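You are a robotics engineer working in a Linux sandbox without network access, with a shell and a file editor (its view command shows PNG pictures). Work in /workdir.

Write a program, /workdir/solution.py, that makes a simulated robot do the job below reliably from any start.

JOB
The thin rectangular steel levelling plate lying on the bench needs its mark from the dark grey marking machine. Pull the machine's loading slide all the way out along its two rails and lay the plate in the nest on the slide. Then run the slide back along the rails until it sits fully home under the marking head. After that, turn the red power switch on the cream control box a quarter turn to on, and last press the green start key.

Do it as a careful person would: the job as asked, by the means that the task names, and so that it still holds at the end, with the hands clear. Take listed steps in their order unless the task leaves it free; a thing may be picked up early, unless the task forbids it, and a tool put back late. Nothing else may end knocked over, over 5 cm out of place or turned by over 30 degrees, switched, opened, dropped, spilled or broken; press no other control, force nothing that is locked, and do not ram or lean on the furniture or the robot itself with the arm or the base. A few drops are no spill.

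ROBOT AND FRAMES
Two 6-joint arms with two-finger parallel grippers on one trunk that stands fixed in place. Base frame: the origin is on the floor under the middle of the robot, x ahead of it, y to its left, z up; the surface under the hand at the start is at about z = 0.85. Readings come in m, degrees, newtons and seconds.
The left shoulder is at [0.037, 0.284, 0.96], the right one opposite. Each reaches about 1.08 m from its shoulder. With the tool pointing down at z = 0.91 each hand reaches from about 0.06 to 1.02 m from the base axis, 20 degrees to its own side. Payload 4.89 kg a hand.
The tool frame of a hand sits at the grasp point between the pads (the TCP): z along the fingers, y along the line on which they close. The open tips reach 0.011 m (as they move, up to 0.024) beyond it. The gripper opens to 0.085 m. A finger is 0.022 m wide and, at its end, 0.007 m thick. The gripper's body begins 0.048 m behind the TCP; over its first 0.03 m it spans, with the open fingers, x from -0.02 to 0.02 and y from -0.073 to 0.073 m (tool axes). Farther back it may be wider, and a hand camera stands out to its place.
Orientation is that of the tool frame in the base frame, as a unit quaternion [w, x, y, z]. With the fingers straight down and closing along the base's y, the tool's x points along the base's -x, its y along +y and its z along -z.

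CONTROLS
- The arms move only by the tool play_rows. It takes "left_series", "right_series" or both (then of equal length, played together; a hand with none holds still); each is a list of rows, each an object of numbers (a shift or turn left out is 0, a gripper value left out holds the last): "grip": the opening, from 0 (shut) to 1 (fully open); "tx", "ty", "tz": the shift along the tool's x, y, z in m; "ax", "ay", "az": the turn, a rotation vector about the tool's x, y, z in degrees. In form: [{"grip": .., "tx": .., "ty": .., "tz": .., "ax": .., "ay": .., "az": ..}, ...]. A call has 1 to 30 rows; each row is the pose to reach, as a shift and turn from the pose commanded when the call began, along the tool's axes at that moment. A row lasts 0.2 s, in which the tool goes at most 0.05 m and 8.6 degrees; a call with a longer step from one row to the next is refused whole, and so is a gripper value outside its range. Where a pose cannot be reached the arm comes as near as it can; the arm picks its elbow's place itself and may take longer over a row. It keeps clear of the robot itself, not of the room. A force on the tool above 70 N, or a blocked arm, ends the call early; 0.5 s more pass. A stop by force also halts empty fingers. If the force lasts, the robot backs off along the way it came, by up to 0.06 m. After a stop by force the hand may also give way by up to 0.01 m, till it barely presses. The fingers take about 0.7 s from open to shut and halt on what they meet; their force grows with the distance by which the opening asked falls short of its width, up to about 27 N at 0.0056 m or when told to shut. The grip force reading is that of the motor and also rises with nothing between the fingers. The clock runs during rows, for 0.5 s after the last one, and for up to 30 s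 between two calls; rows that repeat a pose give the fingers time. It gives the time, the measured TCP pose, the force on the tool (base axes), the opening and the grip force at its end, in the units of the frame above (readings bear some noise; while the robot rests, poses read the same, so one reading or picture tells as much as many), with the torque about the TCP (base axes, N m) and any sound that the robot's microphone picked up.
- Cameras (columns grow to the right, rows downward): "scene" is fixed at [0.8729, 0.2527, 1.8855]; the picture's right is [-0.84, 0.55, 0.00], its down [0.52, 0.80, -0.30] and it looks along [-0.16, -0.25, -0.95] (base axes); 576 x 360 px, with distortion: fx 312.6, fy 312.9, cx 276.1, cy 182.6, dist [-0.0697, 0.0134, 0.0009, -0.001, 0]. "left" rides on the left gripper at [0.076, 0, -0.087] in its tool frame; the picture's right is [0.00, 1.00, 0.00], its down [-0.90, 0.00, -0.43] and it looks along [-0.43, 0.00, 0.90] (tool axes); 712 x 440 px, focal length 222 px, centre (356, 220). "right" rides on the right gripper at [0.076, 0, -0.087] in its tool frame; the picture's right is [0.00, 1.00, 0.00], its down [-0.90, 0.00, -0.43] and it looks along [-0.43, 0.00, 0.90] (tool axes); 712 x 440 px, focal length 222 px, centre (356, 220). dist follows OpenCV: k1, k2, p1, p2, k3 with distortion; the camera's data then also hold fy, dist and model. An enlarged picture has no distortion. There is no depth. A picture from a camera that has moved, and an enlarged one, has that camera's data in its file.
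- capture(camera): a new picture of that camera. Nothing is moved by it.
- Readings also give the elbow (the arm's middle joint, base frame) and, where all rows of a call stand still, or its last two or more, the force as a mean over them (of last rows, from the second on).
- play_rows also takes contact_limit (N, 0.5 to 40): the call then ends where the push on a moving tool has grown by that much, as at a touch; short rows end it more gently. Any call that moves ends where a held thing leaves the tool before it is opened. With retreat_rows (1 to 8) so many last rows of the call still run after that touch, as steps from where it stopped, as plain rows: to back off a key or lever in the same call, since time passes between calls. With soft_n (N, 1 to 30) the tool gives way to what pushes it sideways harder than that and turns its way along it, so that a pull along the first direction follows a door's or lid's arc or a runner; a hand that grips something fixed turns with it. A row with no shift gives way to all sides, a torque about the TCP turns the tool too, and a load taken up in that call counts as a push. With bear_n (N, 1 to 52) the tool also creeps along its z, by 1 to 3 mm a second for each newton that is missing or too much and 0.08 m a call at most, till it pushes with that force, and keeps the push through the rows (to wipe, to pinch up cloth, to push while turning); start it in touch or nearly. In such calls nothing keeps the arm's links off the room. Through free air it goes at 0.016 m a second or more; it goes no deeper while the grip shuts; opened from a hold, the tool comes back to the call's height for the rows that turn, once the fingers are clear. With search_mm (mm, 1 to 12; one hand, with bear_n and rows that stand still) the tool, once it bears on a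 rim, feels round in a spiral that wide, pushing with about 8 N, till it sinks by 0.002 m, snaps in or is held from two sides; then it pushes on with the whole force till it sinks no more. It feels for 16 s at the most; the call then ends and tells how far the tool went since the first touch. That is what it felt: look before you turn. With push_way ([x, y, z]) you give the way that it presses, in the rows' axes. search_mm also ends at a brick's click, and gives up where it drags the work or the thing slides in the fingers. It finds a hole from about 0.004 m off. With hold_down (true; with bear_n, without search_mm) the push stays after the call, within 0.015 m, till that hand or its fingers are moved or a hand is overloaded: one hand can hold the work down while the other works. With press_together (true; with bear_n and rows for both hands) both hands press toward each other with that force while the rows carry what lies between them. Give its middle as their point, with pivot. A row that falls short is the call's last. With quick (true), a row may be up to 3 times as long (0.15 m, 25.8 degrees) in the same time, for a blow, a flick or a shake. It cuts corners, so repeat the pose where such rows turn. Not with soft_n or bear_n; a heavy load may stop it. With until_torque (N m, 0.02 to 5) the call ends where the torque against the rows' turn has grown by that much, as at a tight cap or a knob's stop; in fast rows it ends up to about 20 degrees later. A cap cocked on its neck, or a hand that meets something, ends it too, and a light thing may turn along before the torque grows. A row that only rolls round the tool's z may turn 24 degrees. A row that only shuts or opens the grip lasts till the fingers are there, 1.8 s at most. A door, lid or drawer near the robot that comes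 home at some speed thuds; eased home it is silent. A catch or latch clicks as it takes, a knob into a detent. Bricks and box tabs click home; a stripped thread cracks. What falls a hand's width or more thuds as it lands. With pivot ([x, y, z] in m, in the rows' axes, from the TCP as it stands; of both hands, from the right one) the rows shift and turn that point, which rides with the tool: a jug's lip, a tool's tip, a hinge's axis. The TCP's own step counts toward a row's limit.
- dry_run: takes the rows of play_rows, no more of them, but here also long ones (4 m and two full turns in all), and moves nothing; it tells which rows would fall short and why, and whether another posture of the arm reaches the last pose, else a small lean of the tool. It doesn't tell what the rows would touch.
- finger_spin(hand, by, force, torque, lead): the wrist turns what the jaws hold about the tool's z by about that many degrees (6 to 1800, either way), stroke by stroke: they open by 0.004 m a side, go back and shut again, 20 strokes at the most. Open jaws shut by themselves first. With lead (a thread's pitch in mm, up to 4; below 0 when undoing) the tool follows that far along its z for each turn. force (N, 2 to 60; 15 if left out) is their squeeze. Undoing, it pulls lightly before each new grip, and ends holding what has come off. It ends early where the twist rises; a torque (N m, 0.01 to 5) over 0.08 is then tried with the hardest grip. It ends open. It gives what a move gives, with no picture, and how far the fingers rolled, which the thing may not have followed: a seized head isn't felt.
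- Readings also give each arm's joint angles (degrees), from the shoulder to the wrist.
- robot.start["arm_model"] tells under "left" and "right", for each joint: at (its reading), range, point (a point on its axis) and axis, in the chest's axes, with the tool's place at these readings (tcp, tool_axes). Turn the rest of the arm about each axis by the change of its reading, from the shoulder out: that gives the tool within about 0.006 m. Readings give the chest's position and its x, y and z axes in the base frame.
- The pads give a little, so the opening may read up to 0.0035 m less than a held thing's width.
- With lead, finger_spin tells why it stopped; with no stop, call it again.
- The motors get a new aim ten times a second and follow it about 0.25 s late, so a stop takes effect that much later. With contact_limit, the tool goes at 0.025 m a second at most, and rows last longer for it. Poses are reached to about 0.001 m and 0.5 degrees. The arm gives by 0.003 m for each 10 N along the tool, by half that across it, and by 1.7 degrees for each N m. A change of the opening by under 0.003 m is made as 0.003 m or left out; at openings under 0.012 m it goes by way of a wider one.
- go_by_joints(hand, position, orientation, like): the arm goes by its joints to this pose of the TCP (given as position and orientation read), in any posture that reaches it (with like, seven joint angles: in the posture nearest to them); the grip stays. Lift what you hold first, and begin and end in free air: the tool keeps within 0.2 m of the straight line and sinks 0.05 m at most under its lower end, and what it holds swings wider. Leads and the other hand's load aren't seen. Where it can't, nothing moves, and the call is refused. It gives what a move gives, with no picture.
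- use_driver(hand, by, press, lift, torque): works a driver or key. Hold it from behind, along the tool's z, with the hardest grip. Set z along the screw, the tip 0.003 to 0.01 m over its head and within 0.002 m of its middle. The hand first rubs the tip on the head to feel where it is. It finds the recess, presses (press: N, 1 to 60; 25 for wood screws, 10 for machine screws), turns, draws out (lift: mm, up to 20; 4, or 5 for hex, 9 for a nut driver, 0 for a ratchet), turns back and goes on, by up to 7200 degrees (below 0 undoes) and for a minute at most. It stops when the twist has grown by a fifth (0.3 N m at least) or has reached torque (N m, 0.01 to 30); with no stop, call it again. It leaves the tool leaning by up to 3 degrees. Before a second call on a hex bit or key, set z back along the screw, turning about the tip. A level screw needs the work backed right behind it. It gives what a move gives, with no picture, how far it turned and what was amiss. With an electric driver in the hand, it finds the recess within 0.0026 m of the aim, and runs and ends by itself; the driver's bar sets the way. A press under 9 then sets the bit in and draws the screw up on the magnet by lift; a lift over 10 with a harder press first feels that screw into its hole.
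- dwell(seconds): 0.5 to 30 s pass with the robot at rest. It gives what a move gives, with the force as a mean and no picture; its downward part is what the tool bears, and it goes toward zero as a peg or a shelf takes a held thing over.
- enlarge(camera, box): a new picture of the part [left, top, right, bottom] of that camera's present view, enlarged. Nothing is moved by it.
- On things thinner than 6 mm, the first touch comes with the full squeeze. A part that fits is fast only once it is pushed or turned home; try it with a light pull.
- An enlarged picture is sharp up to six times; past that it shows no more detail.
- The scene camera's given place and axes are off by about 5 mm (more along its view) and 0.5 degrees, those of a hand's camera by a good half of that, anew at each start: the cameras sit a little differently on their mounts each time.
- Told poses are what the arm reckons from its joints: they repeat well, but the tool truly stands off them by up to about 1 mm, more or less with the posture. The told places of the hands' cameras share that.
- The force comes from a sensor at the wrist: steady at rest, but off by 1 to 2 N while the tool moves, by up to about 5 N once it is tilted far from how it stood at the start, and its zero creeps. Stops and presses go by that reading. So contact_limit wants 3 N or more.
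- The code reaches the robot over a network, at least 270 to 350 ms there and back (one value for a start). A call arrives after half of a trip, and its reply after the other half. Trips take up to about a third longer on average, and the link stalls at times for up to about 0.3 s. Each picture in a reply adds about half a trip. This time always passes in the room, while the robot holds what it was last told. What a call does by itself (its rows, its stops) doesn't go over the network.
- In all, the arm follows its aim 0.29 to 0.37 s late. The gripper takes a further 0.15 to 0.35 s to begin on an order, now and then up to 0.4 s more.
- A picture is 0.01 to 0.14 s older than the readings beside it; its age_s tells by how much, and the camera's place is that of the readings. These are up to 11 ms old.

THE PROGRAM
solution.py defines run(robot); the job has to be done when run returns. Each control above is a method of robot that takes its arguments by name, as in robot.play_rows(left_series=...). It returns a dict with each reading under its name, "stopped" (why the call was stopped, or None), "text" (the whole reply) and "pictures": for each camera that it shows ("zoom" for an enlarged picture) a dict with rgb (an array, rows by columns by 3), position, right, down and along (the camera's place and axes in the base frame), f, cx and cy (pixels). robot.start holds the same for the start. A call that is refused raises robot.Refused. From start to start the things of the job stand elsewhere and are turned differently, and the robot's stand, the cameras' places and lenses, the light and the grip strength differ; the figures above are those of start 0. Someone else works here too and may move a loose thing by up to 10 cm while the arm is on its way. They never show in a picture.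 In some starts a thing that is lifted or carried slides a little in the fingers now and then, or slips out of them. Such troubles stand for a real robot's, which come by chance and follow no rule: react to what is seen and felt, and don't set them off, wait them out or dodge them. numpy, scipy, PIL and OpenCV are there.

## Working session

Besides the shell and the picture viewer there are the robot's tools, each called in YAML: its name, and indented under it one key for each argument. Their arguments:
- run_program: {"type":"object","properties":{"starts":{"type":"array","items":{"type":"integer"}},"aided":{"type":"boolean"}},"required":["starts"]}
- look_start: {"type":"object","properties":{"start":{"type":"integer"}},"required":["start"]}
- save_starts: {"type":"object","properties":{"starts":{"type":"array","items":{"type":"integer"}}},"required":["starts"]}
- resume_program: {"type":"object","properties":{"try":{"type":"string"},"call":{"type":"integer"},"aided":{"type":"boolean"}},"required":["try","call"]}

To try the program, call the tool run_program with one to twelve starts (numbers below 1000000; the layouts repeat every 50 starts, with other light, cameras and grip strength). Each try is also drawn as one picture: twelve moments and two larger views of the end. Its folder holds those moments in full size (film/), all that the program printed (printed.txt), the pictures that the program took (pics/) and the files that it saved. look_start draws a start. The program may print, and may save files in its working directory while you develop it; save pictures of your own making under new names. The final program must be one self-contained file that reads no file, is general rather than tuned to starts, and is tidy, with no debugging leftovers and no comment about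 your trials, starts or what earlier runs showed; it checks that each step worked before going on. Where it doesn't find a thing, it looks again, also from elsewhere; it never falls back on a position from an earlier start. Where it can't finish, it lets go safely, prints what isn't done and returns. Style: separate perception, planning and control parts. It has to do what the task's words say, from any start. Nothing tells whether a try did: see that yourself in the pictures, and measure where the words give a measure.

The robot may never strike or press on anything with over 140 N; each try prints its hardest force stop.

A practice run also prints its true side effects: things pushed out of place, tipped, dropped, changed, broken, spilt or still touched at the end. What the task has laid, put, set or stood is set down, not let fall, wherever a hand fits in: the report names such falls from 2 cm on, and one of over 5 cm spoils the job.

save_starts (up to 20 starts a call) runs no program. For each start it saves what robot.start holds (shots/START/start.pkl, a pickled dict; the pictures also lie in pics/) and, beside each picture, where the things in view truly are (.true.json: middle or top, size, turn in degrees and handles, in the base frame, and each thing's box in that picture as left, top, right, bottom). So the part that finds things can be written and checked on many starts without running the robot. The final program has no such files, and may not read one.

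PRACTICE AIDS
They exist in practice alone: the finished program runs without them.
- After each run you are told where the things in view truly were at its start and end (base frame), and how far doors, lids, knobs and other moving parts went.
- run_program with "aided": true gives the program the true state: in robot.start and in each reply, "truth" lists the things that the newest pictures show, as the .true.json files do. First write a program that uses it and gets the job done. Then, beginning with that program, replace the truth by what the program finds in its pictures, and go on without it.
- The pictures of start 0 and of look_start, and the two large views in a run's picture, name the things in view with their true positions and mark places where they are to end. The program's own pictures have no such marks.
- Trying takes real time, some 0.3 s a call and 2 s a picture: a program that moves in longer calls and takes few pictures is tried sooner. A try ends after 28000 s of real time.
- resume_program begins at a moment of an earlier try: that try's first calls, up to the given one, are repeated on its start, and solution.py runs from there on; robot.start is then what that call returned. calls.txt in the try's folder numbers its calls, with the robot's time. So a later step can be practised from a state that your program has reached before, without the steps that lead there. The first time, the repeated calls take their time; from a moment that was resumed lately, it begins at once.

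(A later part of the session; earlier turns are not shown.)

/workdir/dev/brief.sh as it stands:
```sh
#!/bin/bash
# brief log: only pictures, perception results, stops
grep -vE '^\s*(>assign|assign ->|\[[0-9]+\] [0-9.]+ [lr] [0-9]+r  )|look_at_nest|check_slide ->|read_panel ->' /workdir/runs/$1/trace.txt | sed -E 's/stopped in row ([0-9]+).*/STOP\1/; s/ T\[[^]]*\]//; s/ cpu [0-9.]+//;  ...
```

```bash
cd /workdir; dev/brief.sh 026_start127 | head -150
```

```text
>survey t=0
[5] capture scene TRUE plate [0.743, 0.284, 0.851] yaw -169.0 tilt 0 slide 0.0
[6] enlarge scene TRUE plate [0.743, 0.284, 0.851] yaw -169.0 tilt 0 slide 0.0
locate_nest -> [837.9 -33.  901.1][135.3   0.   -0. ] W[837.9 -33.  901.1] h135.3
nest support [0.98, 0.53, 0.46, 0.33, 0.28]
locate_posts -> ()
support [[1.0, 1.0, 1.0, 1.0, 1.0], [0.88, 0.96, 1.0, 1.0, 0.1]]
locate_plate -> [ 293.9 -156.4    3. ][56.2 -0.  -0. ] W[738.8 284.8 853. ] h-168.4
>calibrate t=6.9
[8] enlarge left TRUE plate [0.743, 0.284, 0.851] yaw -169.0 tilt 0 slide 0.0
calib [-2.1, -0.21, -2.74, -0.01, 0.03, 0.11]
[10] enlarge left TRUE plate [0.743, 0.284, 0.851] yaw -169.0 tilt 0 slide 0.0
locate_nest -> [-3.2 -1.5 50.4][-0.3  0.  -0. ] W[841.1 -34.3 900.4] h135.0
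nest support [0.89, 0.53, 0.91, 0.23, 0.22]
>load_plate t=19.2
>find_plate t=19.2
[12] capture left TRUE plate [0.743, 0.284, 0.851] yaw -169.0 tilt 0 slide 0.0
locate_posts -> ()
support [[1.0, 1.0, 1.0, 1.0, 1.0], [1.0, 0.16, 1.0, 0.08, 0.05]]
locate_plate -> [ 294.8 -156.3    3.2][-123.6   -0.    -0. ] W[743.4 284.7 853.2] h11.4
find_plate -> [ 294.8 -156.3    3. ][-123.6    0.     0. ] W[743.4 284.7 853. ] h11.4
>make_room t=22.8
make_room -> False
>pull_slide_out t=22.8
>move_slide t=22.8
[16] 34.7 l 12r {'contact_limit': 10} [84.7  1.5 60.5][-90.   -0.1 -28. ] w0.0244 F[-1.1, -0.1, 0.3]  
>run_to_stop t=36.3
[19] 42.6 l 9r {'contact_limit': 10} [253.7   1.6  60.8][-90.    0.  -28.2] w0.0115 F[0.7, -2.9, 1.0]  STOP9
[20] 44.5 l 6r {'contact_limit': 20} [253.7   1.6  60.8][-90.    0.  -28.2] w0.0115 F[0.2, -2.5, 0.6]  STOP5
run_to_stop -> True
move_slide -> True
>check_slide t=48.1
[25] enlarge left TRUE plate [0.743, 0.284, 0.851] yaw -169.0 tilt 0 slide 0.17
locate_nest -> [169.   -1.2  50.9][-0.1 -0.  -0. ] W[722.5  86.1 900.9] h134.9
nest support [1.0, 0.54, 0.42, 0.31, 0.29]
>transfer_plate t=52.2
>pick_plate t=52.2
[29] enlarge left TRUE plate [0.744, 0.223, 0.852] yaw -170.0 tilt 0 slide 0.17
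confirm support [0.06, 0.0, 0.0, 0.04]
confirm_plate -> None
transfer_plate -> False
>find_plate t=62.4
[32] capture left TRUE plate [0.744, 0.222, 0.851] yaw -171.0 tilt 0 slide 0.17
locate_posts -> ()
support [[1.0, 1.0, 1.0, 1.0, 1.0], [1.0, 1.0, 0.92, 0.33, 0.25]]
locate_plate -> [ 250.6 -112.7    3.2][-125.5    0.    -0. ] W[743.7 222.7 853.2] h9.5
find_plate -> [ 250.6 -112.7    3. ][-125.5    0.     0. ] W[743.7 222.7 853. ] h9.5
>make_room t=66.5
make_room -> False
>transfer_plate t=66.5
>pick_plate t=66.5
[35] enlarge left TRUE plate [0.744, 0.222, 0.851] yaw -171.0 tilt 0 slide 0.17
confirm support [1.0, 1.0, 1.0, 1.0]
confirm_plate -> [ 250.2 -112.7    2.7][-125.5    0.1   -0. ] W[744.  222.4 852.7] h9.5
[38] 75.7 l 7r {'contact_limit': 4} [ 250.6 -112.8   22.1][54.1 -0.3 -0.1] w0.0619 F[-0.3, 0.0, 0.7]  STOP6
[39] 77.2 l 4r {'contact_limit': 4} [ 250.4 -112.7   21.8][54.1 -0.2  0.2] w0.0619 F[-0.2, -0.5, 0.3]  STOP3
transfer_plate -> False
>find_plate t=78.7
[43] capture left TRUE plate [0.744, 0.222, 0.851] yaw -171.0 tilt 0 slide 0.1694
locate_posts -> ()
support [[1.0, 1.0, 1.0, 1.0, 1.0], [1.0, 1.0, 0.92, 0.67, 0.4]]
locate_plate -> [ 250.5 -112.4    3.1][-125.6    0.    -0. ] W[743.6 222.4 853.1] h9.4
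find_plate -> [ 250.5 -112.4    3. ][-125.6    0.     0. ] W[743.6 222.4 853. ] h9.4
>make_room t=82.2
make_room -> False
>transfer_plate t=82.2
>pick_plate t=82.2
[46] enlarge left TRUE plate [0.744, 0.222, 0.851] yaw -171.0 tilt 0 slide 0.1694
confirm support [1.0, 1.0, 1.0, 1.0]
confirm_plate -> [ 250.3 -112.8    2.7][-125.5    0.1   -0. ] W[744.  222.6 852.7] h9.5
[49] 91.7 l 7r {'contact_limit': 4} [ 249.8 -113.1   21.2][54.5 -0.2  0.4] w0.0619 F[0.8, 1.0, 1.5]  STOP7
[50] 93.3 l 4r {'contact_limit': 4} [ 251.3 -112.6   20.4][54.1 -0.   0.2] w0.0619 F[-0.3, 0.8, 0.7]  STOP4
[53] enlarge left TRUE plate [0.744, 0.221, 0.852] yaw -170.0 tilt 0 slide 0.1675
confirm support [1.0, 1.0, 1.0, 1.0]
confirm_plate -> [ 249.4 -112.4    2.6][-125.3    0.1    0. ] W[744.4 221.6 852.6] h9.7
pick_plate -> [ 618.8  570.8 -831.9][ 45.   0. 180.] W[ 0.   0.  18.1] h180.0
>carry_plate t=96.9
carry_plate -> True
>lay_plate t=105.7
[57] enlarge left TRUE plate [0.719, 0.086, 0.917] yaw -135.0 tilt 0 slide 0.1675
support [[0.8, 1.0, 1.0, 1.0, 1.0], [0.8, 1.0, 1.0, 1.0, 1.0]]
locate_held_plate -> [170.3   0.7  68.1][-89.8   0.1   0.3] W[720.3  85.7 918.1] h45.2
locate_nest -> [165.4   0.7  51.1][-0.3 -0.   0. ] W[723.7  82.3 901.1] h134.6
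nest support [0.42, 0.22]
>set_down t=107.8
[59] 109.8 l 23r {'contact_limit': 4} [169.2   0.3  74.2][89.6  0.3 -0. ] w0.05 F[0.1, -0.7, 0.9]  STOP6
transfer_plate -> True
>seat_plate t=113.5
>find_plate_on_slide t=113.5
[64] enlarge left TRUE plate [0.72, 0.085, 0.903] yaw -135.0 tilt 4 slide 0.1675
locate_nest -> [165.7   0.6  51. ][0. 0. 0.] W[723.6  82.5 901. ] h135.0
nest support [0.9, 0.34]
support [[1.0, 1.0, 1.0, 1.0, 0.95], [1.0, 1.0, 1.0, 1.0, 0.9]]
locate_plate_on_slide -> [168.6   1.2  54.7][89.6 -0.1 -3.5] W[721.1  84.2 904.7] h-135.4
find_plate_on_slide -> ([168.6   1.2  54.7][89.6  0.   0. ] W[721.1  84.2 904.7] h-135.4, [165.7   0.6  51. ][0. 0. 0.] W[723.6  82.5 901. ] h135.0)
is_seated -> True
seat_plate -> True
>run_in t=116.4
>push_slide_home t=116.4
>move_slide t=116.4
[68] 125.7 l 11r {'contact_limit': 10} [253.8  -0.3  61.3][90.   0.  27.8] w0.0239 F[-1.4, -0.5, 0.6]  
>run_to_stop t=127.5
[71] 133.8 l 9r {'contact_limit': 10} [84.3 -0.6 62.1][89.9 -0.1 27.8] w0.0115 F[-1.0, 0.6, 1.1] ['heard: click'] STOP9
run_to_stop -> True
move_slide -> True
>check_slide t=137.0
[76] enlarge left TRUE plate [0.839, -0.034, 0.903] yaw -135.0 tilt 4 slide 0.0
locate_nest -> [ 0.6 -0.2 50.8][0. 0. 0.] W[840.9 -33.7 900.8] h135.0
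nest support [0.84, 0.84, 0.73, 0.22, 0.28]
push_slide_home -> ([ 0.6 -0.2 50.8][0. 0. 0.] W[840.9 -33.7 900.8] h135.0, view)
nest_is_loaded -> True
>switch_on t=143.7
>read_panel t=143.7
[78] enlarge left TRUE plate [0.839, -0.034, 0.903] yaw -135.0 tilt 4 slide 0.0
locate_panel -> [ 70.3 189.7  65.4][-0.1 -0.  -0. ] W[ 657.2 -118.6  915.4] h134.9
locate_key -> [ 12.  140.4   4.5]
[79] enlarge left TRUE plate [0.839, -0.034, 0.903] yaw -135.0 tilt 4 slide 0.0
switch_angle -> -43.9736
display_is_lit -> False
[84] 158.7 l 11r {'contact_limit': 8} [107.9 183.9  72.1][34.7 30.7 53.6] w0.0244 F[-2.0, 0.1, 1.4]  
[86] 166.0 l 23r {'until_torque': 1.0} [108.  197.2  72.3][-36.2  29.  -56.6] w0.0115 F[-3.0, -1.0, -1.5] ['heard: click'] 
>read_panel t=169.1
[92] enlarge left TRUE plate [0.839, -0.034, 0.903] yaw -135.0 tilt 4 slide 0.0
locate_panel -> [ 70.4 189.6  65.3][-0. -0. -0.] W[ 657.3 -118.5  915.3] h134.9
locate_key -> [ 12.  140.5   4.5]
[93] enlarge left TRUE plate [0.839, -0.034, 0.903] yaw -135.0 tilt 4 slide 0.0
switch_angle -> 44.1760
display_is_lit -> True
>press_start t=175.6
[97] 184.8 l 10r {'contact_limit': 10} [101.2 330.4  79.8][ 0.1 44.8  0.1] w0.0 F[-4.0, 2.9, 0.4] ['heard: click'] STOP10
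>withdraw t=187.3
The plate is loaded, the power is on and the start key has been pressed.
```

```bash
cd /workdir; cat src/b_perception.py
```

```text
# ======================================================================================
# Perception
# ======================================================================================

class View:
    """One picture with its camera. `correction` undoes the error of the camera's mount."""

    def __init__(self, picture, correction=np.eye(4)):
        axes = np.column_stack([picture[name] for name in ("right", "down", "along")])
        self.told = make_pose(picture["position"], Rotation.from_matrix(axes).as_matrix())
        self.pose = self.told @ correction
        self.focal = np.array([picture["f"], picture.get("fy") or picture["f"]])
        self.centre = np.array([picture["cx"], picture["cy"]]) - 0.5
        self.lens = np.zeros(5) if picture.get("dist") is None else np.array(picture["dist"])
        self.rgb = cv2.GaussianBlur(np.asarray(picture["rgb"], np.float32), (0, 0), 0.7)
        self.grey = self.rgb.mean(axis=2)
        self.size = np.array(self.grey.shape[::-1])

    def project(self, points, pose=None):
        """Pixels (column, row) of points, seen from the camera's pose or from another."""
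        local = transform(np.linalg.inv(self.pose if pose is None else pose), points)
        depth = np.maximum(local[..., 2], 1e-4)
        x, y = (np.clip(local[..., i] / depth, -3, 3) for i in (0, 1))
        k1, k2, p1, p2, k3 = self.lens
        r2 = np.minimum(x * x + y * y, 2.0)
        radial = 1 + r2 * (k1 + r2 * (k2 + r2 * k3))
        bent = np.stack([x * radial + 2 * p1 * x * y + p2 * (r2 + 2 * x * x),
                         y * radial + 2 * p2 * x * y + p1 * (r2 + 2 * y * y)], axis=-1)
        return bent * self.focal + self.centre

    def contains(self, pixels):
        return np.all((pixels >= 1) & (pixels <= self.size - 2), axis=-1)

    def box_around(self, points, pose=None):
        """The part of the picture to enlarge so that it shows the points."""
        pixels = self.project(points, pose)
        low, high = pixels.min(axis=0), pixels.max(axis=0)
        extent = self.size * np.clip(np.max((high - low) / self.size), 1 / 6, 1)
        corner = np.clip((low + high - extent) / 2, 0, self.size - extent)
        return [int(value) for value in np.r_[corner, corner + extent]]

    def flatten(self, image, plane, us, vs):
        """Resample an image on a grid in the xy plane of a pose; NaN outside the picture."""
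        grid = np.stack(np.broadcast_arrays(us[None, :], vs[:, None], 0.0), axis=-1)
        pixels = self.project(transform(plane, grid)).astype(np.float32)
        patch = cv2.remap(image.astype(np.float32), pixels, None, cv2.INTER_LINEAR)
        patch[~self.contains(pixels)] = np.nan
        return patch

    def tint(self, colour):
        """How much of a colour each pixel has, in grey levels."""
        red, green, blue = np.moveaxis(self.rgb, 2, 0)
        return {"yellow": np.minimum(red, green) - blue,
                "green": green - np.maximum(red, blue),
                "red": red - np.maximum(green, blue)}[colour]


# An edge is a row of points with a direction along it and one towards its brighter side.
Edge = namedtuple("Edge", "points along bright")
Match = namedtuple("Match", "pose support")


def line(start, end, bright, spacing=0.003):
    start, end = np.array(start, float), np.array(end, float)
    count = max(3, int(np.linalg.norm(end - start) / spacing))
    points = start + np.linspace(0.08, 0.92, count)[:, None] * (end - start)
    return Edge(points, np.tile(unit(end - start), (count, 1)), np.tile(bright, (count, 1)))


def rectangle(x0, x1, y0, y1, z, bright_inside, spacing=0.003):
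    sign = 1 if bright_inside else -1
    return [line((x0, y0, z), (x1, y0, z), sign * Y, spacing),
            line((x0, y1, z), (x1, y1, z), -sign * Y, spacing),
            line((x0, y0, z), (x0, y1, z), sign * X, spacing),
            line((x1, y0, z), (x1, y1, z), -sign * X, spacing)]


def circle(centre, radius, count=20):
    angles = np.linspace(0, 2 * np.pi, count, endpoint=False)
    outward = np.column_stack([np.cos(angles), np.sin(angles), 0 * angles])
    return Edge(centre + radius * outward, np.cross(Z, outward), outward)


def moved(edges, pose):
    axes = pose[:3, :3].T
    return [Edge(transform(pose, edge.points), edge.along @ axes, edge.bright @ axes)
            for edge in edges]


def search_flat(view, edges, origin, half_size, headings, cell, signed, faint):
    """Try an outline at every place and heading in a level window.

    Gives the best score at each place, the heading it was reached at, and the places
    themselves in the frame of `origin`.
    """
    pad = int(max(np.linalg.norm(e.points[:, :2], axis=1).max() for e in edges) / cell) + 2
    counts = [int(half / cell) for half in half_size]
    us, vs = (np.arange(-n - pad, n + pad + 1) * cell for n in counts)
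    columns, rows = (2 * n + 1 for n in counts)
    pixel = np.linalg.norm(place_of(view.pose) - place_of(origin)) / view.focal[0]
    image = cv2.GaussianBlur(np.log(view.grey + 15), (0, 0), max(0.3, 0.5 * cell / pixel))
    slopes = {}
    for height in {edge.points[0, 2] for edge in edges}:
        dv, du = np.gradient(view.flatten(image, origin @ shift(z=height), us, vs))
        slopes[height] = np.nan_to_num(np.array([du, dv]) / (np.hypot(du, dv) + faint))

    best = np.full((rows, columns), -np.inf, np.float32)
    best_heading = np.zeros_like(best)
    for heading in headings:
        total = np.zeros_like(best)
        for edge, turned in zip(edges, moved(edges, turn(Z, heading))):
            du, dv = slopes[edge.points[0, 2]]
            nx, ny = (float(value) for value in turned.bright[0, :2])
            across = du * nx + dv * ny
            response = (across if signed else np.abs(across)) - 0.5 * np.abs(du * ny - dv * nx)
            along = np.zeros_like(best)
            for i, j in np.rint(turned.points[:, :2] / cell).astype(int) + pad:
                along += response[j:j + rows, i:i + columns]
            total += np.sqrt(np.maximum(along / len(edge.points), 0))
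        better = total > best
        best[better], best_heading[better] = total[better], heading
    return best / len(edges), best_heading, us[pad:-pad], vs[pad:-pad]


def candidates(view, edges, origin, half_size, headings, cell, signed=True, faint=0.025):
    """The likeliest level poses of an outline, best first."""
    score, heading, us, vs = search_flat(view, edges, origin, half_size, headings, cell,
                                         signed, faint)
    gap = 4
    found = []
    for _ in range(5):
        row, column = np.unravel_index(np.argmax(score), score.shape)
        if score[row, column] <= 0:
            break
        found.append(origin @ shift(us[column], vs[row]) @ turn(Z, heading[row, column]))
        score[max(0, row - gap):row + gap + 1, max(0, column - gap):column + gap + 1] = 0
    return found


def nearest_edges(view, image, pixels, normals, reach, signed):
    """Offset along each normal to the clearest edge within reach, and its contrast."""
    offsets = np.arange(-np.ceil(reach) - 2, np.ceil(reach) + 2.1, 0.5)
    sideways = normals[:, ::-1] * [1, -1]
    probes = (pixels[:, None, None] + offsets[None, :, None, None] * normals[:, None, None]
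              + np.arange(-2, 3)[None, None, :, None] * sideways[:, None, None])
    profile = map_coordinates(image, [probes[..., 1], probes[..., 0]], order=1, mode="nearest")
    profile = profile.mean(axis=2)
    step = profile[:, 4:] - profile[:, :-4]
    step, offsets = (step if signed else np.abs(step)), offsets[2:-2]
    left, middle, right = step[:, :-2], step[:, 1:-1], step[:, 2:]
    peaks = np.where((middle >= left) & (middle > right), np.maximum(middle, 0), 0)
    nearness = np.exp(-0.7 * (offsets[1:-1] / reach) ** 2)
    pick = np.arange(len(pixels)), np.argmax(np.sqrt(peaks) * nearness, axis=1)
    bend = np.maximum(2 * middle[pick] - left[pick] - right[pick], 1e-6)
    refinement = np.clip(0.25 * (right[pick] - left[pick]) / bend, -0.25, 0.25)
    return offsets[1:-1][pick[1]] + refinement, peaks[pick] * view.contains(pixels)


def fit_outline(view, edges, start, freedom, reach, image=None, signed=True, faint=3.0):
    """Move an outline from `start` until it lies on edges of the picture.

    `freedom` is the uncertainty of the start: three shifts and three turns in its own axes.
    The support of the match is, for each edge, the share of it that was really seen.
    """
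    image = view.grey if image is None else image
    points, along, bright = (np.concatenate(parts) for parts in zip(*edges))
    freedom = np.array(freedom, float)
    amounts = np.zeros(6)

    def pixels_of(local, amounts):
        return view.project(transform(start @ from_twist(amounts * freedom), local))

    for share in (1, 1, 0.6, 0.35, 0.2, 0.1, 0.1):
        pixels = pixels_of(points, amounts)
        normals = unit(pixels_of(points + 1e-4 * along, amounts) - pixels + 1e-12)
        normals = normals[:, ::-1] * [1, -1]
        scale = np.sum(normals * (pixels_of(points + 1e-4 * bright, amounts) - pixels), axis=1)
        normals *= np.sign(scale)[:, None]
        per_metre = np.median(np.abs(scale)) / 1e-4
        window = np.clip(share * reach * per_metre, 3, 80)
        offsets, contrast = nearest_edges(view, image, pixels, normals, window, signed)
        jacobian = np.column_stack([
            np.sum(normals * (pixels_of(points, amounts + 0.01 * step) - pixels), axis=1) / 0.01
            for step in np.eye(6)])
        change = np.zeros(6)
        for spread in np.array([1, 0.5, 0.25, 0.2]) * window:
            misfit = offsets - jacobian @ change
            weights = 0.3 * contrast / (contrast + 2 * faint) / (1 + (misfit / spread) ** 2) ** 2
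            normal_matrix = jacobian.T @ (weights[:, None] * jacobian) + np.eye(6)
            change = np.linalg.solve(normal_matrix, jacobian.T @ (weights * offsets) - amounts)
        amounts += change
    tolerance = max(0.8, 0.0006 * per_metre)
    seen = (np.abs(offsets - jacobian @ change) < tolerance) & (contrast > faint)
    ends = np.cumsum([len(edge.points) for edge in edges])[:-1]
    support = np.array([part.mean() for part in np.split(seen, ends)])
    return Match(start @ from_twist(amounts * freedom), support)


def calibrate_mount(view, mount):
    """The correction of a hand camera, from its own open fingers against a plain ground."""
    half, tip = FULL_OPENING / 2, tip_reach(FULL_OPENING)
    far = -FINGER_HALF_WIDTH
    edges = []
    for side in (1, -1):
        edges += [line((far, side * half, tip - 0.032), (far, side * half, tip - 0.004), -X, 0.001),
                  line((-0.007, side * half, tip), (0.007, side * half, tip), Z, 0.0007)]
    match = fit_outline(view, moved(edges, np.linalg.inv(mount)), view.told,
                        (0.003, 0.003, 0.004, 0.25, 0.25, 0.25), 0.011, faint=6.0)
    if match.support.min() < 0.6:
        return None
    return np.linalg.inv(match.pose) @ view.told


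def fence_edges(view, nest):
    """The outline of the nest's black fences, but for the sides that the plate may cover."""
    eye = transform(np.linalg.inv(nest), place_of(view.pose))
    edges = []
    for fence in FENCES:
        for side in rectangle(*fence, 0.0, False):
            first, last, bright = side.points[0], side.points[-1], side.bright[0]
            if bright[0] * first[0] < 0:
                continue
            lift = FENCE_HEIGHT / 2 * Z * (bright @ (eye - first) < 0)
            spacing = np.linalg.norm(last - first) / 10.5
            edges.append(line(first + lift, last + lift, bright, spacing))
    return edges


def nest_candidates(view):
    """Where in a wide view the nest may be, with the rails running out from under it."""
    fences = [rectangle(*fence, 0.001, False, 0.008) for fence in FENCES]
    edges = fences[0][2:] + fences[1][2:] + fences[2][:2] + fences[3][:2]
    height = RAIL_HEIGHT - NEST_HEIGHT
    for side, (across, bright) in product((1, -1), ((RAIL_INNER, Y), (RAIL_OUTER, -Y))):
        edges.append(line((0.055, side * across, height), (0.125, side * across, height),
                          side * bright, 0.008))
    origin = shift(0.8, 0.0, BENCH_HEIGHT + NEST_HEIGHT)
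    return candidates(view, edges, origin, (0.5, 0.7), np.arange(0, 360, 4), 0.0025)


def locate_nest(view, guess, half_size, enough=0.55):
    """The pose of the nest in a window around a guess, or None."""
    edges = fence_edges(view, guess)
    rough = candidates(view, edges, guess, half_size, np.arange(-4, 5, 2), 0.001, faint=0.2)
    freedom = (0.002, 0.002, 0.003, 0.1, 0.1, 1.5)
    matches = [fit_outline(view, edges, pose, freedom, 0.002, faint=12.0) for pose in rough]
    best = max(matches, key=lambda match: match.support.mean(), default=None)
    return best.pose if best and best.support.mean() > enough else None


LYING_FLAT = (0.004, 0.004, 0.0015, 0.2, 0.2, 3)


def plate_edges(spacing=0.003):
    """The outline of the plate's upper face; the plate's x runs along its length."""
    x, y = PLATE_LENGTH / 2, PLATE_WIDTH / 2
    return rectangle(-x, x, -y, y, 0.0, True, spacing)


def fit_plate(view, guess, freedom, reach):
    """Fit the four sides and the hole, which may be at either end."""
    matches = [fit_outline(view, plate_edges(0.004) + [circle(end * HOLE_OFFSET * X, HOLE_RADIUS)],
                           guess, freedom, reach, signed=False)
               for end in (1, -1)]
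    return max(matches, key=lambda match: match.support[-1])


def best_plate(matches, hole=0.55):
    """The pose of the best match that has enough of the hole, or None if none is good."""
    best = max((match for match in matches if match.support[-1] >= hole),
               key=lambda match: match.support.mean(), default=None)
    return best.pose if best and best.support.mean() > 0.72 else None


def locate_plate(view, origin, half_size, cell, hole=0.55):
    """The upper face of the plate, lying flat in a level window around `origin`; or None."""
    rough = candidates(view, plate_edges(3 * cell), origin, half_size, np.arange(0, 180, 4),
                       cell, signed=False)
    return best_plate((fit_plate(view, pose, LYING_FLAT, 2.5 * cell) for pose in rough), hole)


def confirm_plate(view, expected):
    """The plate where it is expected to lie flat, even if a part is hidden; or None."""
    match = fit_outline(view, plate_edges(0.002), expected, LYING_FLAT, 0.004, signed=False)
    return match.pose if match.support.mean() > 0.65 else None


def locate_plate_on_slide(view, nest):
    """The plate on the slide, or None. Likeliest, it has one long side up on a long fence."""
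    origin = nest @ shift(z=PLATE_THICKNESS + FENCE_HEIGHT / 2)
    slope = np.degrees(FENCE_HEIGHT / PLATE_WIDTH)
    seats = [origin @ shift(side * SEAT_OFFSET, along) @ turn(Y, -side * slope) @ turn(Z, 90)
             for side, along in product((1, -1), (0, 0.0025, -0.0025))]
    seated = best_plate(fit_plate(view, seat, (0.002, 0.001, 0.0007, 0.7, 0.3, 1), 0.002)
                        for seat in seats)
    if seated is not None:
        return seated
    rough = candidates(view, plate_edges(), origin, (0.04, 0.075), np.arange(0, 180, 3),
                       0.001, signed=False)
    return best_plate(fit_plate(view, pose @ turn(X, roll), (0.003, 0.003, 0.0015, 2, 2, 2), 0.002)
                      for pose, roll in product(rough, (0, slope, -slope)))


def nest_is_loaded(view, nest):
    """Whether a low view from the front shows the plate's side beyond both ends of the fence."""
    x = SEAT_OFFSET + PLATE_WIDTH / 2
    edges = [line((x, end * 0.037, z), (x, end * 0.046, z), Z, 0.001)
             for end, z in product((1, -1), (FENCE_HEIGHT, FENCE_HEIGHT + PLATE_THICKNESS))]
    freedom = (0.0015, 0, 0.0005, 0, 0, 0.5)
    match = fit_outline(view, edges, nest, freedom, 0.0015, signed=False, faint=5.0)
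    return match.support.mean() > 0.4


def locate_held_plate(view, guess):
    """The plate between the fingers, where it may have slid lengthwise or pitched; or None."""
    freedom = (0.005, 0.001, 0.001, 0.3, 4, 0.7)
    return best_plate(fit_plate(view, guess @ shift(x=slid) @ turn(Y, pitch), freedom, 0.004)
                      for slid, pitch in product((0, 0.007, -0.007), (0, 10, -10)))


def locate_posts(view, machine):
    """Where copper electrodes stand on the bench (machine frame).

    The bench in front of the control box is left out: it mirrors the red switch in brown.
    """
    red, green, blue = np.moveaxis(view.rgb, 2, 0)
    copper = np.uint8((red - green > 0.10 * (red + 20)) & (red - blue > 0.16 * (red + 20))
                      & (green > 0.35 * red) & (green - blue < 1.2 * (red - green) + 10))
    cell = 0.003
    xs, ys = np.arange(0.06, BENCH_FRONT - POST_RADIUS, cell), np.arange(-0.7, 0.11, cell)
    free_bench = (xs[None, :] > 0.13) | (ys[:, None] < -0.15)
    posts = []
    while len(posts) < 8:
        layers = [np.nan_to_num(view.flatten(copper, machine @ shift(z=height), xs, ys))
                  for height in np.linspace(0.005, 0.045, 5)]
        score = cv2.GaussianBlur(np.mean(layers, axis=0), (0, 0), 0.006 / cell) * free_bench
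        row, column = np.unravel_index(np.argmax(score), score.shape)
        if score[row, column] < 0.3:
            break
        posts.append(np.array([xs[column], ys[row]]))
        middle = machine @ shift(*posts[-1], POST_HEIGHT / 2)
        hull = around(middle, 1.5 * POST_RADIUS, 1.5 * POST_RADIUS, 0.6 * POST_HEIGHT)
        cv2.fillConvexPoly(copper, cv2.convexHull(np.int32(view.project(hull))), 0)
    return posts


def locate_panel(view, guess):
    """The pose of the panel, from the yellow label around the switch; or None."""
    half = LABEL_SIDE / 2
    edges = moved(rectangle(-half, half, -half, half, 0.0, True, 0.002), PANEL_FRONT)
    yellow = view.tint("yellow")
    grid = np.arange(-0.06, 0.06, 0.001)
    patch = np.nan_to_num(view.flatten(yellow, guess @ PANEL_FRONT, grid, grid))
    rows, columns = np.nonzero(patch > max(0.4 * patch.max(), 15))
    if len(rows) < 1000:
        return None
    middle = [grid[np.percentile(index, (2, 98)).astype(int)].mean() for index in (columns, rows)]
    freedom = (0.005, 0.003, 0.003, 0.1, 0.1, 0.3)
    match = fit_outline(view, edges, guess @ shift(0, *middle), freedom, 0.004, yellow, faint=8.0)
    return match.pose if match.support.min() > 0.5 else None


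def switch_angle(view, panel):
    """Where the white pointer on the red switch points, or None."""
    cell = 0.0002
    grid = np.arange(-0.013, 0.013, cell)
    plane = panel @ PANEL_FRONT @ shift(z=WING_TOP)
    white = np.nan_to_num(view.flatten(view.rgb.min(axis=2), plane, grid, grid))
    count, labels = cv2.connectedComponents(np.uint8(white > (np.median(white) + white.max()) / 2))
    for label in range(1, count):
        rows, columns = np.nonzero(labels == label)
        points = np.column_stack([grid[columns], grid[rows]])
        if not 8e-6 < len(points) * cell ** 2 < 45e-6:
            continue
        middle = points.mean(axis=0)
        lengthwise = np.linalg.svd(points - middle, full_matrices=False)[2][0]
        outward = lengthwise @ middle
        if 0.004 < abs(outward) < 0.009 and abs(outward) > 0.9 * np.linalg.norm(middle):
            return np.degrees(np.arctan2(*lengthwise * np.sign(outward)))
    return None


def locate_key(view, panel):
    """The middle of the green key's face in the panel frame, or None."""
    cell = 0.0005
    grid = np.arange(-0.025, 0.025, cell)
    plane = panel @ shift(*KEY_FACE) @ PANEL_FRONT @ shift(z=-0.003)
    green = np.nan_to_num(view.flatten(view.tint("green"), plane, grid, grid))
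    rows, columns = np.nonzero(green > max(0.5 * green.max(), 12))
    if not 0.5 < len(rows) * cell ** 2 / (np.pi * KEY_RADIUS ** 2) < 1.8:
        return None
    return KEY_FACE + (0, grid[columns].mean(), grid[rows].mean())


def display_is_lit(view, panel):
    left, right, bottom, top = DISPLAY
    green = view.flatten(view.rgb[..., 1], panel @ PANEL_FRONT,
                         np.arange(left, right, 0.001), np.arange(bottom, top, 0.001))
    dark, light = np.percentile(np.nan_to_num(green), (20, 90))
    return light - dark > 70
```

```bash
cd /workdir; ls runs/026_start127 runs/026_start127/pics runs/026_start127/film; ls dev; for s in 121 123 129 128; do echo == $s; dev/brief.sh 026_start$s | grep -E "confirm_plate|contact_limit': 4|pick_plate|transfer_plate ->|press_start|click|slide 0.16" | cut -c1-150; done
```

```text
runs/026_start127:
calls.txt
film
film.png
pics
printed.txt
solution.py
trace.txt

runs/026_start127/film:
00_0s.png
01_13s.png
02_26s.png
03_46s.png
04_58s.png
05_76s.png
06_88s.png
07_108s.png
08_121s.png
09_150s.png
10_168s.png
11_195s.png

runs/026_start127/pics:
000_left.json
000_left.png
000_right.json
000_right.png
000_scene.json
000_scene.png
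006_scene.json
006_scene.png
007_zoom.json
007_zoom.png
010_zoom.json
010_zoom.png
013_zoom.json
013_zoom.png
015_left.json
015_left.png
033_zoom.json
033_zoom.png
038_zoom.json
038_zoom.png
042_left.json
042_left.png
046_zoom.json
046_zoom.png
056_left.json
056_left.png
059_zoom.json
059_zoom.png
068_zoom.json
068_zoom.png
073_zoom.json
073_zoom.png
082_zoom.json
082_zoom.png
097_zoom.json
097_zoom.png
099_zoom.json
099_zoom.png
100_zoom.json
100_zoom.png
116_zoom.json
116_zoom.png
117_zoom.json
117_zoom.png
__pycache__
base.py
brief.sh
build.sh
cal17.npy
ed.py
fit1.py
footer.py
inject.py
layout.py
lib0.py
m1.png
m2.png
margin.py
mont.py
p1.py
p10.py
p11.py
p12.py
p13.py
p14.py
p15.py
p16.py
p17.py
p18.py
p2.py
p3.py
p4.py
p5.py
p6.py
p7.py
p8.py
p9.py
rect.py
t1.py
t2.py
t3.py
truth.py
watch.py
z.png
== 121
>pick_plate t=52.9
confirm_plate -> [ 208.9 -191.2    3.4][40.8  0.   0. ] W[865.9 282.7 853.4] h175.5
[32] 67.9 l 8r {'contact_limit': 4} [ 209.5 -190.8   19.4][40.8  0.3 -0.2] w0.0701 F[0.1, -1.0, 1.2]  STOP8
[33] 69.4 l 4r {'contact_limit': 4} [ 209.6 -190.9   19.4][40.7 -0.2 -0.1] w0.0701 F[0.2, -1.4, 1.7]  STOP3
transfer_plate -> False
>pick_plate t=74.3
confirm_plate -> [ 231.1 -250.5    3.8][40.  0.  0.] W[892.5 340.2 853.8] h174.6
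[43] 84.2 l 9r {'contact_limit': 4} [ 231.1 -250.4   16.9][40.2  0.3 -0.2] w0.0701 F[1.2, -0.7, 1.5]  STOP9
confirm_plate -> [ 231.8 -250.     3.3][39.5  0.1  0. ] W[891.7 340.3 853.3] h174.1
pick_plate -> [ 615.8  623.7 -831.9][-134.6   -0.  -180. ] W[ 0.   0.  18.1] h0.0
[55] 105.2 l 23r {'contact_limit': 4} [172.1   0.5  74.4][90.3  0.1 -0.1] w0.0499 F[1.0, -0.8, 0.7]  STOP6
transfer_plate -> True
[67] 128.7 l 9r {'contact_limit': 10} [84.7 -1.3 60.7][90.3 -0.  27.9] w0.0115 F[0.4, 2.9, 0.4] ['heard: click'] STOP9
[82] 161.2 l 24r {'until_torque': 1.0} [107.9 196.3  72.6][-35.6  29.  -56. ] w0.0112 F[2.2, 1.6, -2.0] ['heard: click'] 
>press_start t=171.1
[93] 180.4 l 10r {'contact_limit': 10} [100.5 329.7  81.6][-0.3 44.9 -0.6] w0.0 F[-2.6, 0.5, 1.0] ['heard: click'] STOP10
== 123
>pick_plate t=52.7
confirm_plate -> None
transfer_plate -> False
>pick_plate t=61.4
confirm_plate -> [ 340.2 -112.6    3.2][-44.7  -0.1   0. ] W[751.1 216.  853.2] h90.3
[37] 71.5 l 8r {'contact_limit': 4} [ 339.4 -111.8   16.1][-44.5  -0.2  -0. ] w0.0704 F[-0.5, 0.3, 1.6]  STOP8
confirm_plate -> [ 340.4 -112.3    3.1][-44.8  -0.1   0. ] W[750.6 215.9 853.1] h90.2
pick_plate -> [ 718.6  571.1 -831.9][-135.    0. -180.] W[-0.   0.  18.1] h-0.0
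[46] 88.9 l 23r {'contact_limit': 4} [171.4  -0.3  74.3][-90.1   0.4  -0.2] w0.0499 F[-0.1, 0.1, 0.7]  STOP5
transfer_plate -> True
[58] 114.1 l 9r {'contact_limit': 10} [83.1  2.  60.2][-89.9  -0.1 -27.7] w0.0115 F[-0.9, -0.2, 0.5] ['heard: click'] STOP9
[73] 147.1 l 24r {'until_torque': 1.0} [107.9 196.8  71.9][-35.9  28.7 -56.4] w0.0115 F[-1.8, -2.7, -0.8] ['heard: click'] 
>press_start t=156.7
[84] 165.7 l 10r {'contact_limit': 10} [100.9 330.3  80.6][ 0.2 45.   0.3] w0.0 F[-2.7, 2.0, -0.2] ['heard: click'] STOP10
== 129
>pick_plate t=51.3
confirm_plate -> None
transfer_plate -> False
[35] 68.9 l 8r {'contact_limit': 4} [ 188.8 -217.1   29.3][49.3 20.2 -0. ] w0.0156 F[0.0, -0.1, 0.5]  STOP8
>pick_plate t=76.9
confirm_plate -> [ 214.7 -160.8    3.1][-130.9   -0.     0. ] W[874.6 159.4 853.1] h4.4
[46] 86.7 l 8r {'contact_limit': 4} [ 214.3 -161.1   16.2][49.3  0.2 -0.1] w0.0705 F[-0.4, 0.3, 1.6]  STOP8
confirm_plate -> [ 215.2 -159.5    3.4][-130.8   -0.2    0. ] W[873.4 158.8 853.4] h4.4
pick_plate -> [ 723.3  568.4 -831.9][ 44.8   0.  180. ] W[ 0.   0.  18.1] h180.0
[55] 103.4 l 23r {'contact_limit': 4} [173.6  -1.1  74. ][89.8  0.1  0. ] w0.05 F[0.2, 0.4, 0.7]  STOP6
transfer_plate -> True
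[67] 126.3 l 9r {'contact_limit': 10} [85.8  0.1 61.2][89.8 -0.2 27.7] w0.0116 F[-2.1, 0.7, -0.4] ['heard: click'] STOP7
[82] 159.0 l 24r {'until_torque': 1.0} [111.1 198.   72.7][-35.5  28.9 -55.9] w0.0112 F[0.7, 5.8, -1.2] ['heard: click'] 
>press_start t=169.0
[93] 178.1 l 10r {'contact_limit': 10} [105.1 330.2  80.5][-0.2 44.8 -0.3] w0.0 F[-3.5, 4.9, -0.8] ['heard: click'] STOP10
== 128
[18] 33.9 l 9r {'contact_limit': 4} [246.7  55.4  27.4][-47.3   0.1   0.1] w0.0157 F[-0.4, -0.2, 0.4]  STOP8
>pick_plate t=70.4
confirm_plate -> [294.5  23.    3.1][13.4 -0.   0. ] W[652.1 122.4 853.1] h148.3
[43] 84.5 l 8r {'contact_limit': 4} [294.6  22.2  16.7][13.6 -0.   0.3] w0.0701 F[-0.3, -0.5, 0.3]  STOP8
confirm_plate -> [293.8  22.4   2.7][13.4 -0.1 -0. ] W[653.  122.3 852.7] h148.2
pick_plate -> [ 667.4  571.8 -831.9][-134.8    0.  -180. ] W[ 0.   0.  18.1] h-0.0
[55] 108.5 l 23r {'contact_limit': 4} [171.3   0.2  74.3][89.7  0.3 -0. ] w0.0499 F[-0.8, -0.1, -0.5]  STOP5
transfer_plate -> True
[67] 131.8 l 10r {'contact_limit': 10} [83.6 -0.7 60.4][90.1  0.1 27.7] w0.0115 F[2.4, 2.5, 1.0] ['heard: click'] STOP9
[82] 164.1 l 24r {'until_torque': 1.0} [108.1 196.8  72.8][-35.7  29.3 -56.2] w0.0112 F[2.0, -2.0, 1.1] ['heard: click'] 
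>press_start t=173.4
[93] 182.3 l 10r {'contact_limit': 10} [100.  329.   80.5][-0.2 44.6 -0. ] w0.0 F[-3.8, 5.9, 0.7] ['heard: click'] 
```

```bash
cd /workdir; dev/brief.sh 026_start121 | sed -n 28,62p; echo; dev/brief.sh 026_start128 | tail -8
```

```text
[19] 43.1 l 9r {'contact_limit': 10} [254.3  -0.2  60.3][-89.9  -0.  -27.9] w0.0115 F[0.1, -5.6, 0.4]  STOP9
[20] 45.0 l 6r {'contact_limit': 20} [254.4  -0.3  60.3][-89.9   0.  -28. ] w0.0115 F[1.0, -5.8, 0.6]  STOP5
run_to_stop -> True
move_slide -> True
>check_slide t=48.5
[25] enlarge left TRUE plate [0.866, 0.283, 0.851] yaw -4.0 tilt 0 slide 0.17
locate_nest -> [170.2   1.8  50.7][ 0.1  0.  -0. ] W[755.7 119.6 900.7] h134.7
nest support [1.0, 0.45, 0.35, 0.35, 0.3]
>transfer_plate t=52.9
>pick_plate t=52.9
[29] enlarge left TRUE plate [0.866, 0.283, 0.851] yaw -4.0 tilt 0 slide 0.17
confirm support [1.0, 1.0, 1.0, 1.0]
confirm_plate -> [ 208.9 -191.2    3.4][40.8  0.   0. ] W[865.9 282.7 853.4] h175.5
[32] 67.9 l 8r {'contact_limit': 4} [ 209.5 -190.8   19.4][40.8  0.3 -0.2] w0.0701 F[0.1, -1.0, 1.2]  STOP8
[33] 69.4 l 4r {'contact_limit': 4} [ 209.6 -190.9   19.4][40.7 -0.2 -0.1] w0.0701 F[0.2, -1.4, 1.7]  STOP3
transfer_plate -> False
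>find_plate t=71.0
[37] capture left TRUE plate [0.892, 0.34, 0.851] yaw -5.0 tilt 0 slide 0.17
locate_posts -> ([ 291. -544.])
support [[1.0, 1.0, 1.0, 1.0, 0.85], [1.0, 1.0, 0.17, 0.0, 0.1]]
locate_plate -> [ 230.7 -250.1    3.6][40.1  0.  -0. ] W[892.5 339.6 853.6] h174.7
find_plate -> [ 230.7 -250.1    3. ][40.1  0.   0. ] W[892.5 339.6 853. ] h174.7
>make_room t=74.3
make_room -> False
>transfer_plate t=74.3
>pick_plate t=74.3
[40] enlarge left TRUE plate [0.892, 0.34, 0.851] yaw -5.0 tilt 0 slide 0.17
confirm support [1.0, 1.0, 1.0, 1.0]
confirm_plate -> [ 231.1 -250.5    3.8][40.  0.  0.] W[892.5 340.2 853.8] h174.6
[43] 84.2 l 9r {'contact_limit': 4} [ 231.1 -250.4   16.9][40.2  0.3 -0.2] w0.0701 F[1.2, -0.7, 1.5]  STOP9
[46] enlarge left TRUE plate [0.892, 0.34, 0.852] yaw -6.0 tilt 0 slide 0.17
confirm support [1.0, 1.0, 1.0, 1.0]
confirm_plate -> [ 231.8 -250.     3.3][39.5  0.1  0. ] W[891.7 340.3 853.3] h174.1
pick_plate -> [ 615.8  623.7 -831.9][-134.6   -0.  -180. ] W[ 0.   0.  18.1] h0.0
>carry_plate t=87.8

locate_key -> [ 12.  139.7   4.8]
[89] enlarge left TRUE plate [0.875, -0.07, 0.903] yaw 45.0 tilt 4 slide -0.0
switch_angle -> 45.2074
display_is_lit -> True
>press_start t=173.4
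[93] 182.3 l 10r {'contact_limit': 10} [100.  329.   80.5][-0.2 44.6 -0. ] w0.0 F[-3.8, 5.9, 0.7] ['heard: click'] 
>withdraw t=184.8
The plate is loaded, the power is on and the start key has been pressed.
```

View /workdir/runs/026_start127/film/05_76s.png

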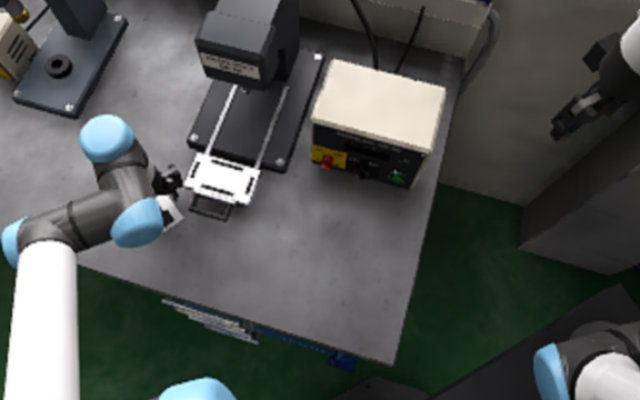

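```bash
cd /workdir; cat dev/margin.py; cat dev/ed.py; cat dev/inject.py | head -60
```

```text
# ---- dev: how much height margin has the grasp?
def run(robot):
    job=Job(robot); job.survey()
    for delta in DELTAS:
        plate=job.find_plate()
        drawn=job.room.with_slide_at(SLIDE_TRAVEL)
        room=job.room; job.room=drawn
        stroke=job.assign(Planner.pick,plate); job.room=room
        hand=job.hand; side=hand.side
        job.go(stroke.poses[0],stroke.opening)
        seen=job.confirm(plate)
        if seen is None: print(delta,'moved'); continue
        seen=levelled(seen,place_of(plate)[2])
        grasp=seen@np.linalg.inv(plate)@stroke.poses[1]
        swing=tip_reach(PLATE_WIDTH)-tip_reach(stroke.opening)
        Zs=lambda: f"{place_of(hand.pose)[2]*1e3-850:.1f}"
        def call(rows,**k):
            r=robot.play_rows(**{side+'_series':rows},**k); hand.read(r); return r
        hand.reach(raised(grasp,0.02))
        if isinstance(delta,str):
            hand.reach(raised(grasp,-swing+0.004))
            down=(hand.pose[:3,:3].T@-Z).tolist(); n=float(delta[1:])
            r=call([{}]*6,bear_n=n,push_way=down)
            s=f"d {delta} bear z {Zs()} Fz {r[side+'_contact_force'][2]}"
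            gs=[{'grip':float(w/FULL_OPENING)} for w in np.arange(stroke.opening-0.004,0.04,-0.004)]+[{'grip':0}]*3
            t=r['clock']; r=call(gs,bear_n=n,push_way=down); s+=f" dt {r['clock']-t:.1f}"
        else:
            hand.reach(raised(grasp,0.007))
            touched=hand.touches(raised(grasp,-swing-0.004),4)
            s=f"d {delta} touch {Zs()}"
            level=min(place_of(hand.pose)[2]+swing-place_of(grasp)[2],0.0006)+delta/1000
            hand.move(raised(grasp,level),CREEP); s+=f" z {Zs()}"
            r=call([{'grip':0}])
        s+=f" -> {Zs()} w {hand.width} Fz {r[side+'_contact_force'][2]} gf {r[side+'_grip_force']}"
        if hand.holds(PLATE_WIDTH,0.004):
            base=raised(hand.pose,0.015); t0=r['clock']
            ok=hand.move(base)
            for k in range(5):
                ok=ok and hand.follow(np.array([base@turn(Z,a) for a in (6,12,18,12,6,0,-6,-12,-18,-12,-6,0)*2])) and hand.holds(PLATE_WIDTH,0.004)
                if not ok: break
            s+=f" held {ok} {k} {(hand.stopped or '')[:18]}"
            if ok:
                v=hand.look(around(hand.pose@np.linalg.inv(grasp)@seen,0.075,0.05))
                p=locate_held_plate(v,hand.pose@np.linalg.inv(grasp)@seen)
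                if p is not None: s+=' sits '+str(np.round(twist_between(hand.pose@np.linalg.inv(grasp)@seen,p)*[1e3,1e3,1e3,1,1,1],1).tolist())
            job.set_down()
        else: hand.set_opening(stroke.opening)
        hand.reach(raised(hand.pose,PICK_HOVER))
        print(s)
P='/workdir/src/b_perception.py'; C='/workdir/src/d_control.py'; L='/workdir/src/c_planning.py'; H='/workdir/src/a_head.py'; F='/workdir/dev/footer.py'
def sub(f,a,b):
    s=open(f).read(); assert s.count(a)==1,(f,a,s.count(a)); open(f,'w').write(s.replace(a,b))
def cut(f,a,b,new):
    s=open(f).read(); assert s.count(a)==1,(a,s.count(a)); i=s.index(a); j=s.index(b,i+1); open(f,'w').write(s[:i]+new+s[j:])


# ---- dev: let the plate fall once at a chosen place on the way in
_carry=Job.carry_plate
def _carry_drop(self,hold):
    if _S.get('dropped'): return _carry(self,hold)
    _S['dropped']=True
    u=(abs(self.robot.start['left_position'][0])*9973.1+abs(self.robot.start['right_position'][1])*7919.3)%1
    y0=DROP[0]+u*(DROP[1]-DROP[0])
    hand,way=self.hand,self.planner().carry(hold)
    path=np.concatenate([straight(*pair,STEADY)[1:] for pair in pairwise(way[:-1])])
    a,b=way[-2],way[-1]; d=distance(a,b)
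    stop=shift(*(place_of(a)-place_of(b))*y0/d)@b
    hand.move(way[0]); hand.follow(path); hand.move(stop)
    _p('DROP at',y0); hand.set_opening(0.06); hand.set_opening(0)
    self.scene_view()
    return False
Job.carry_plate=_carry_drop
```

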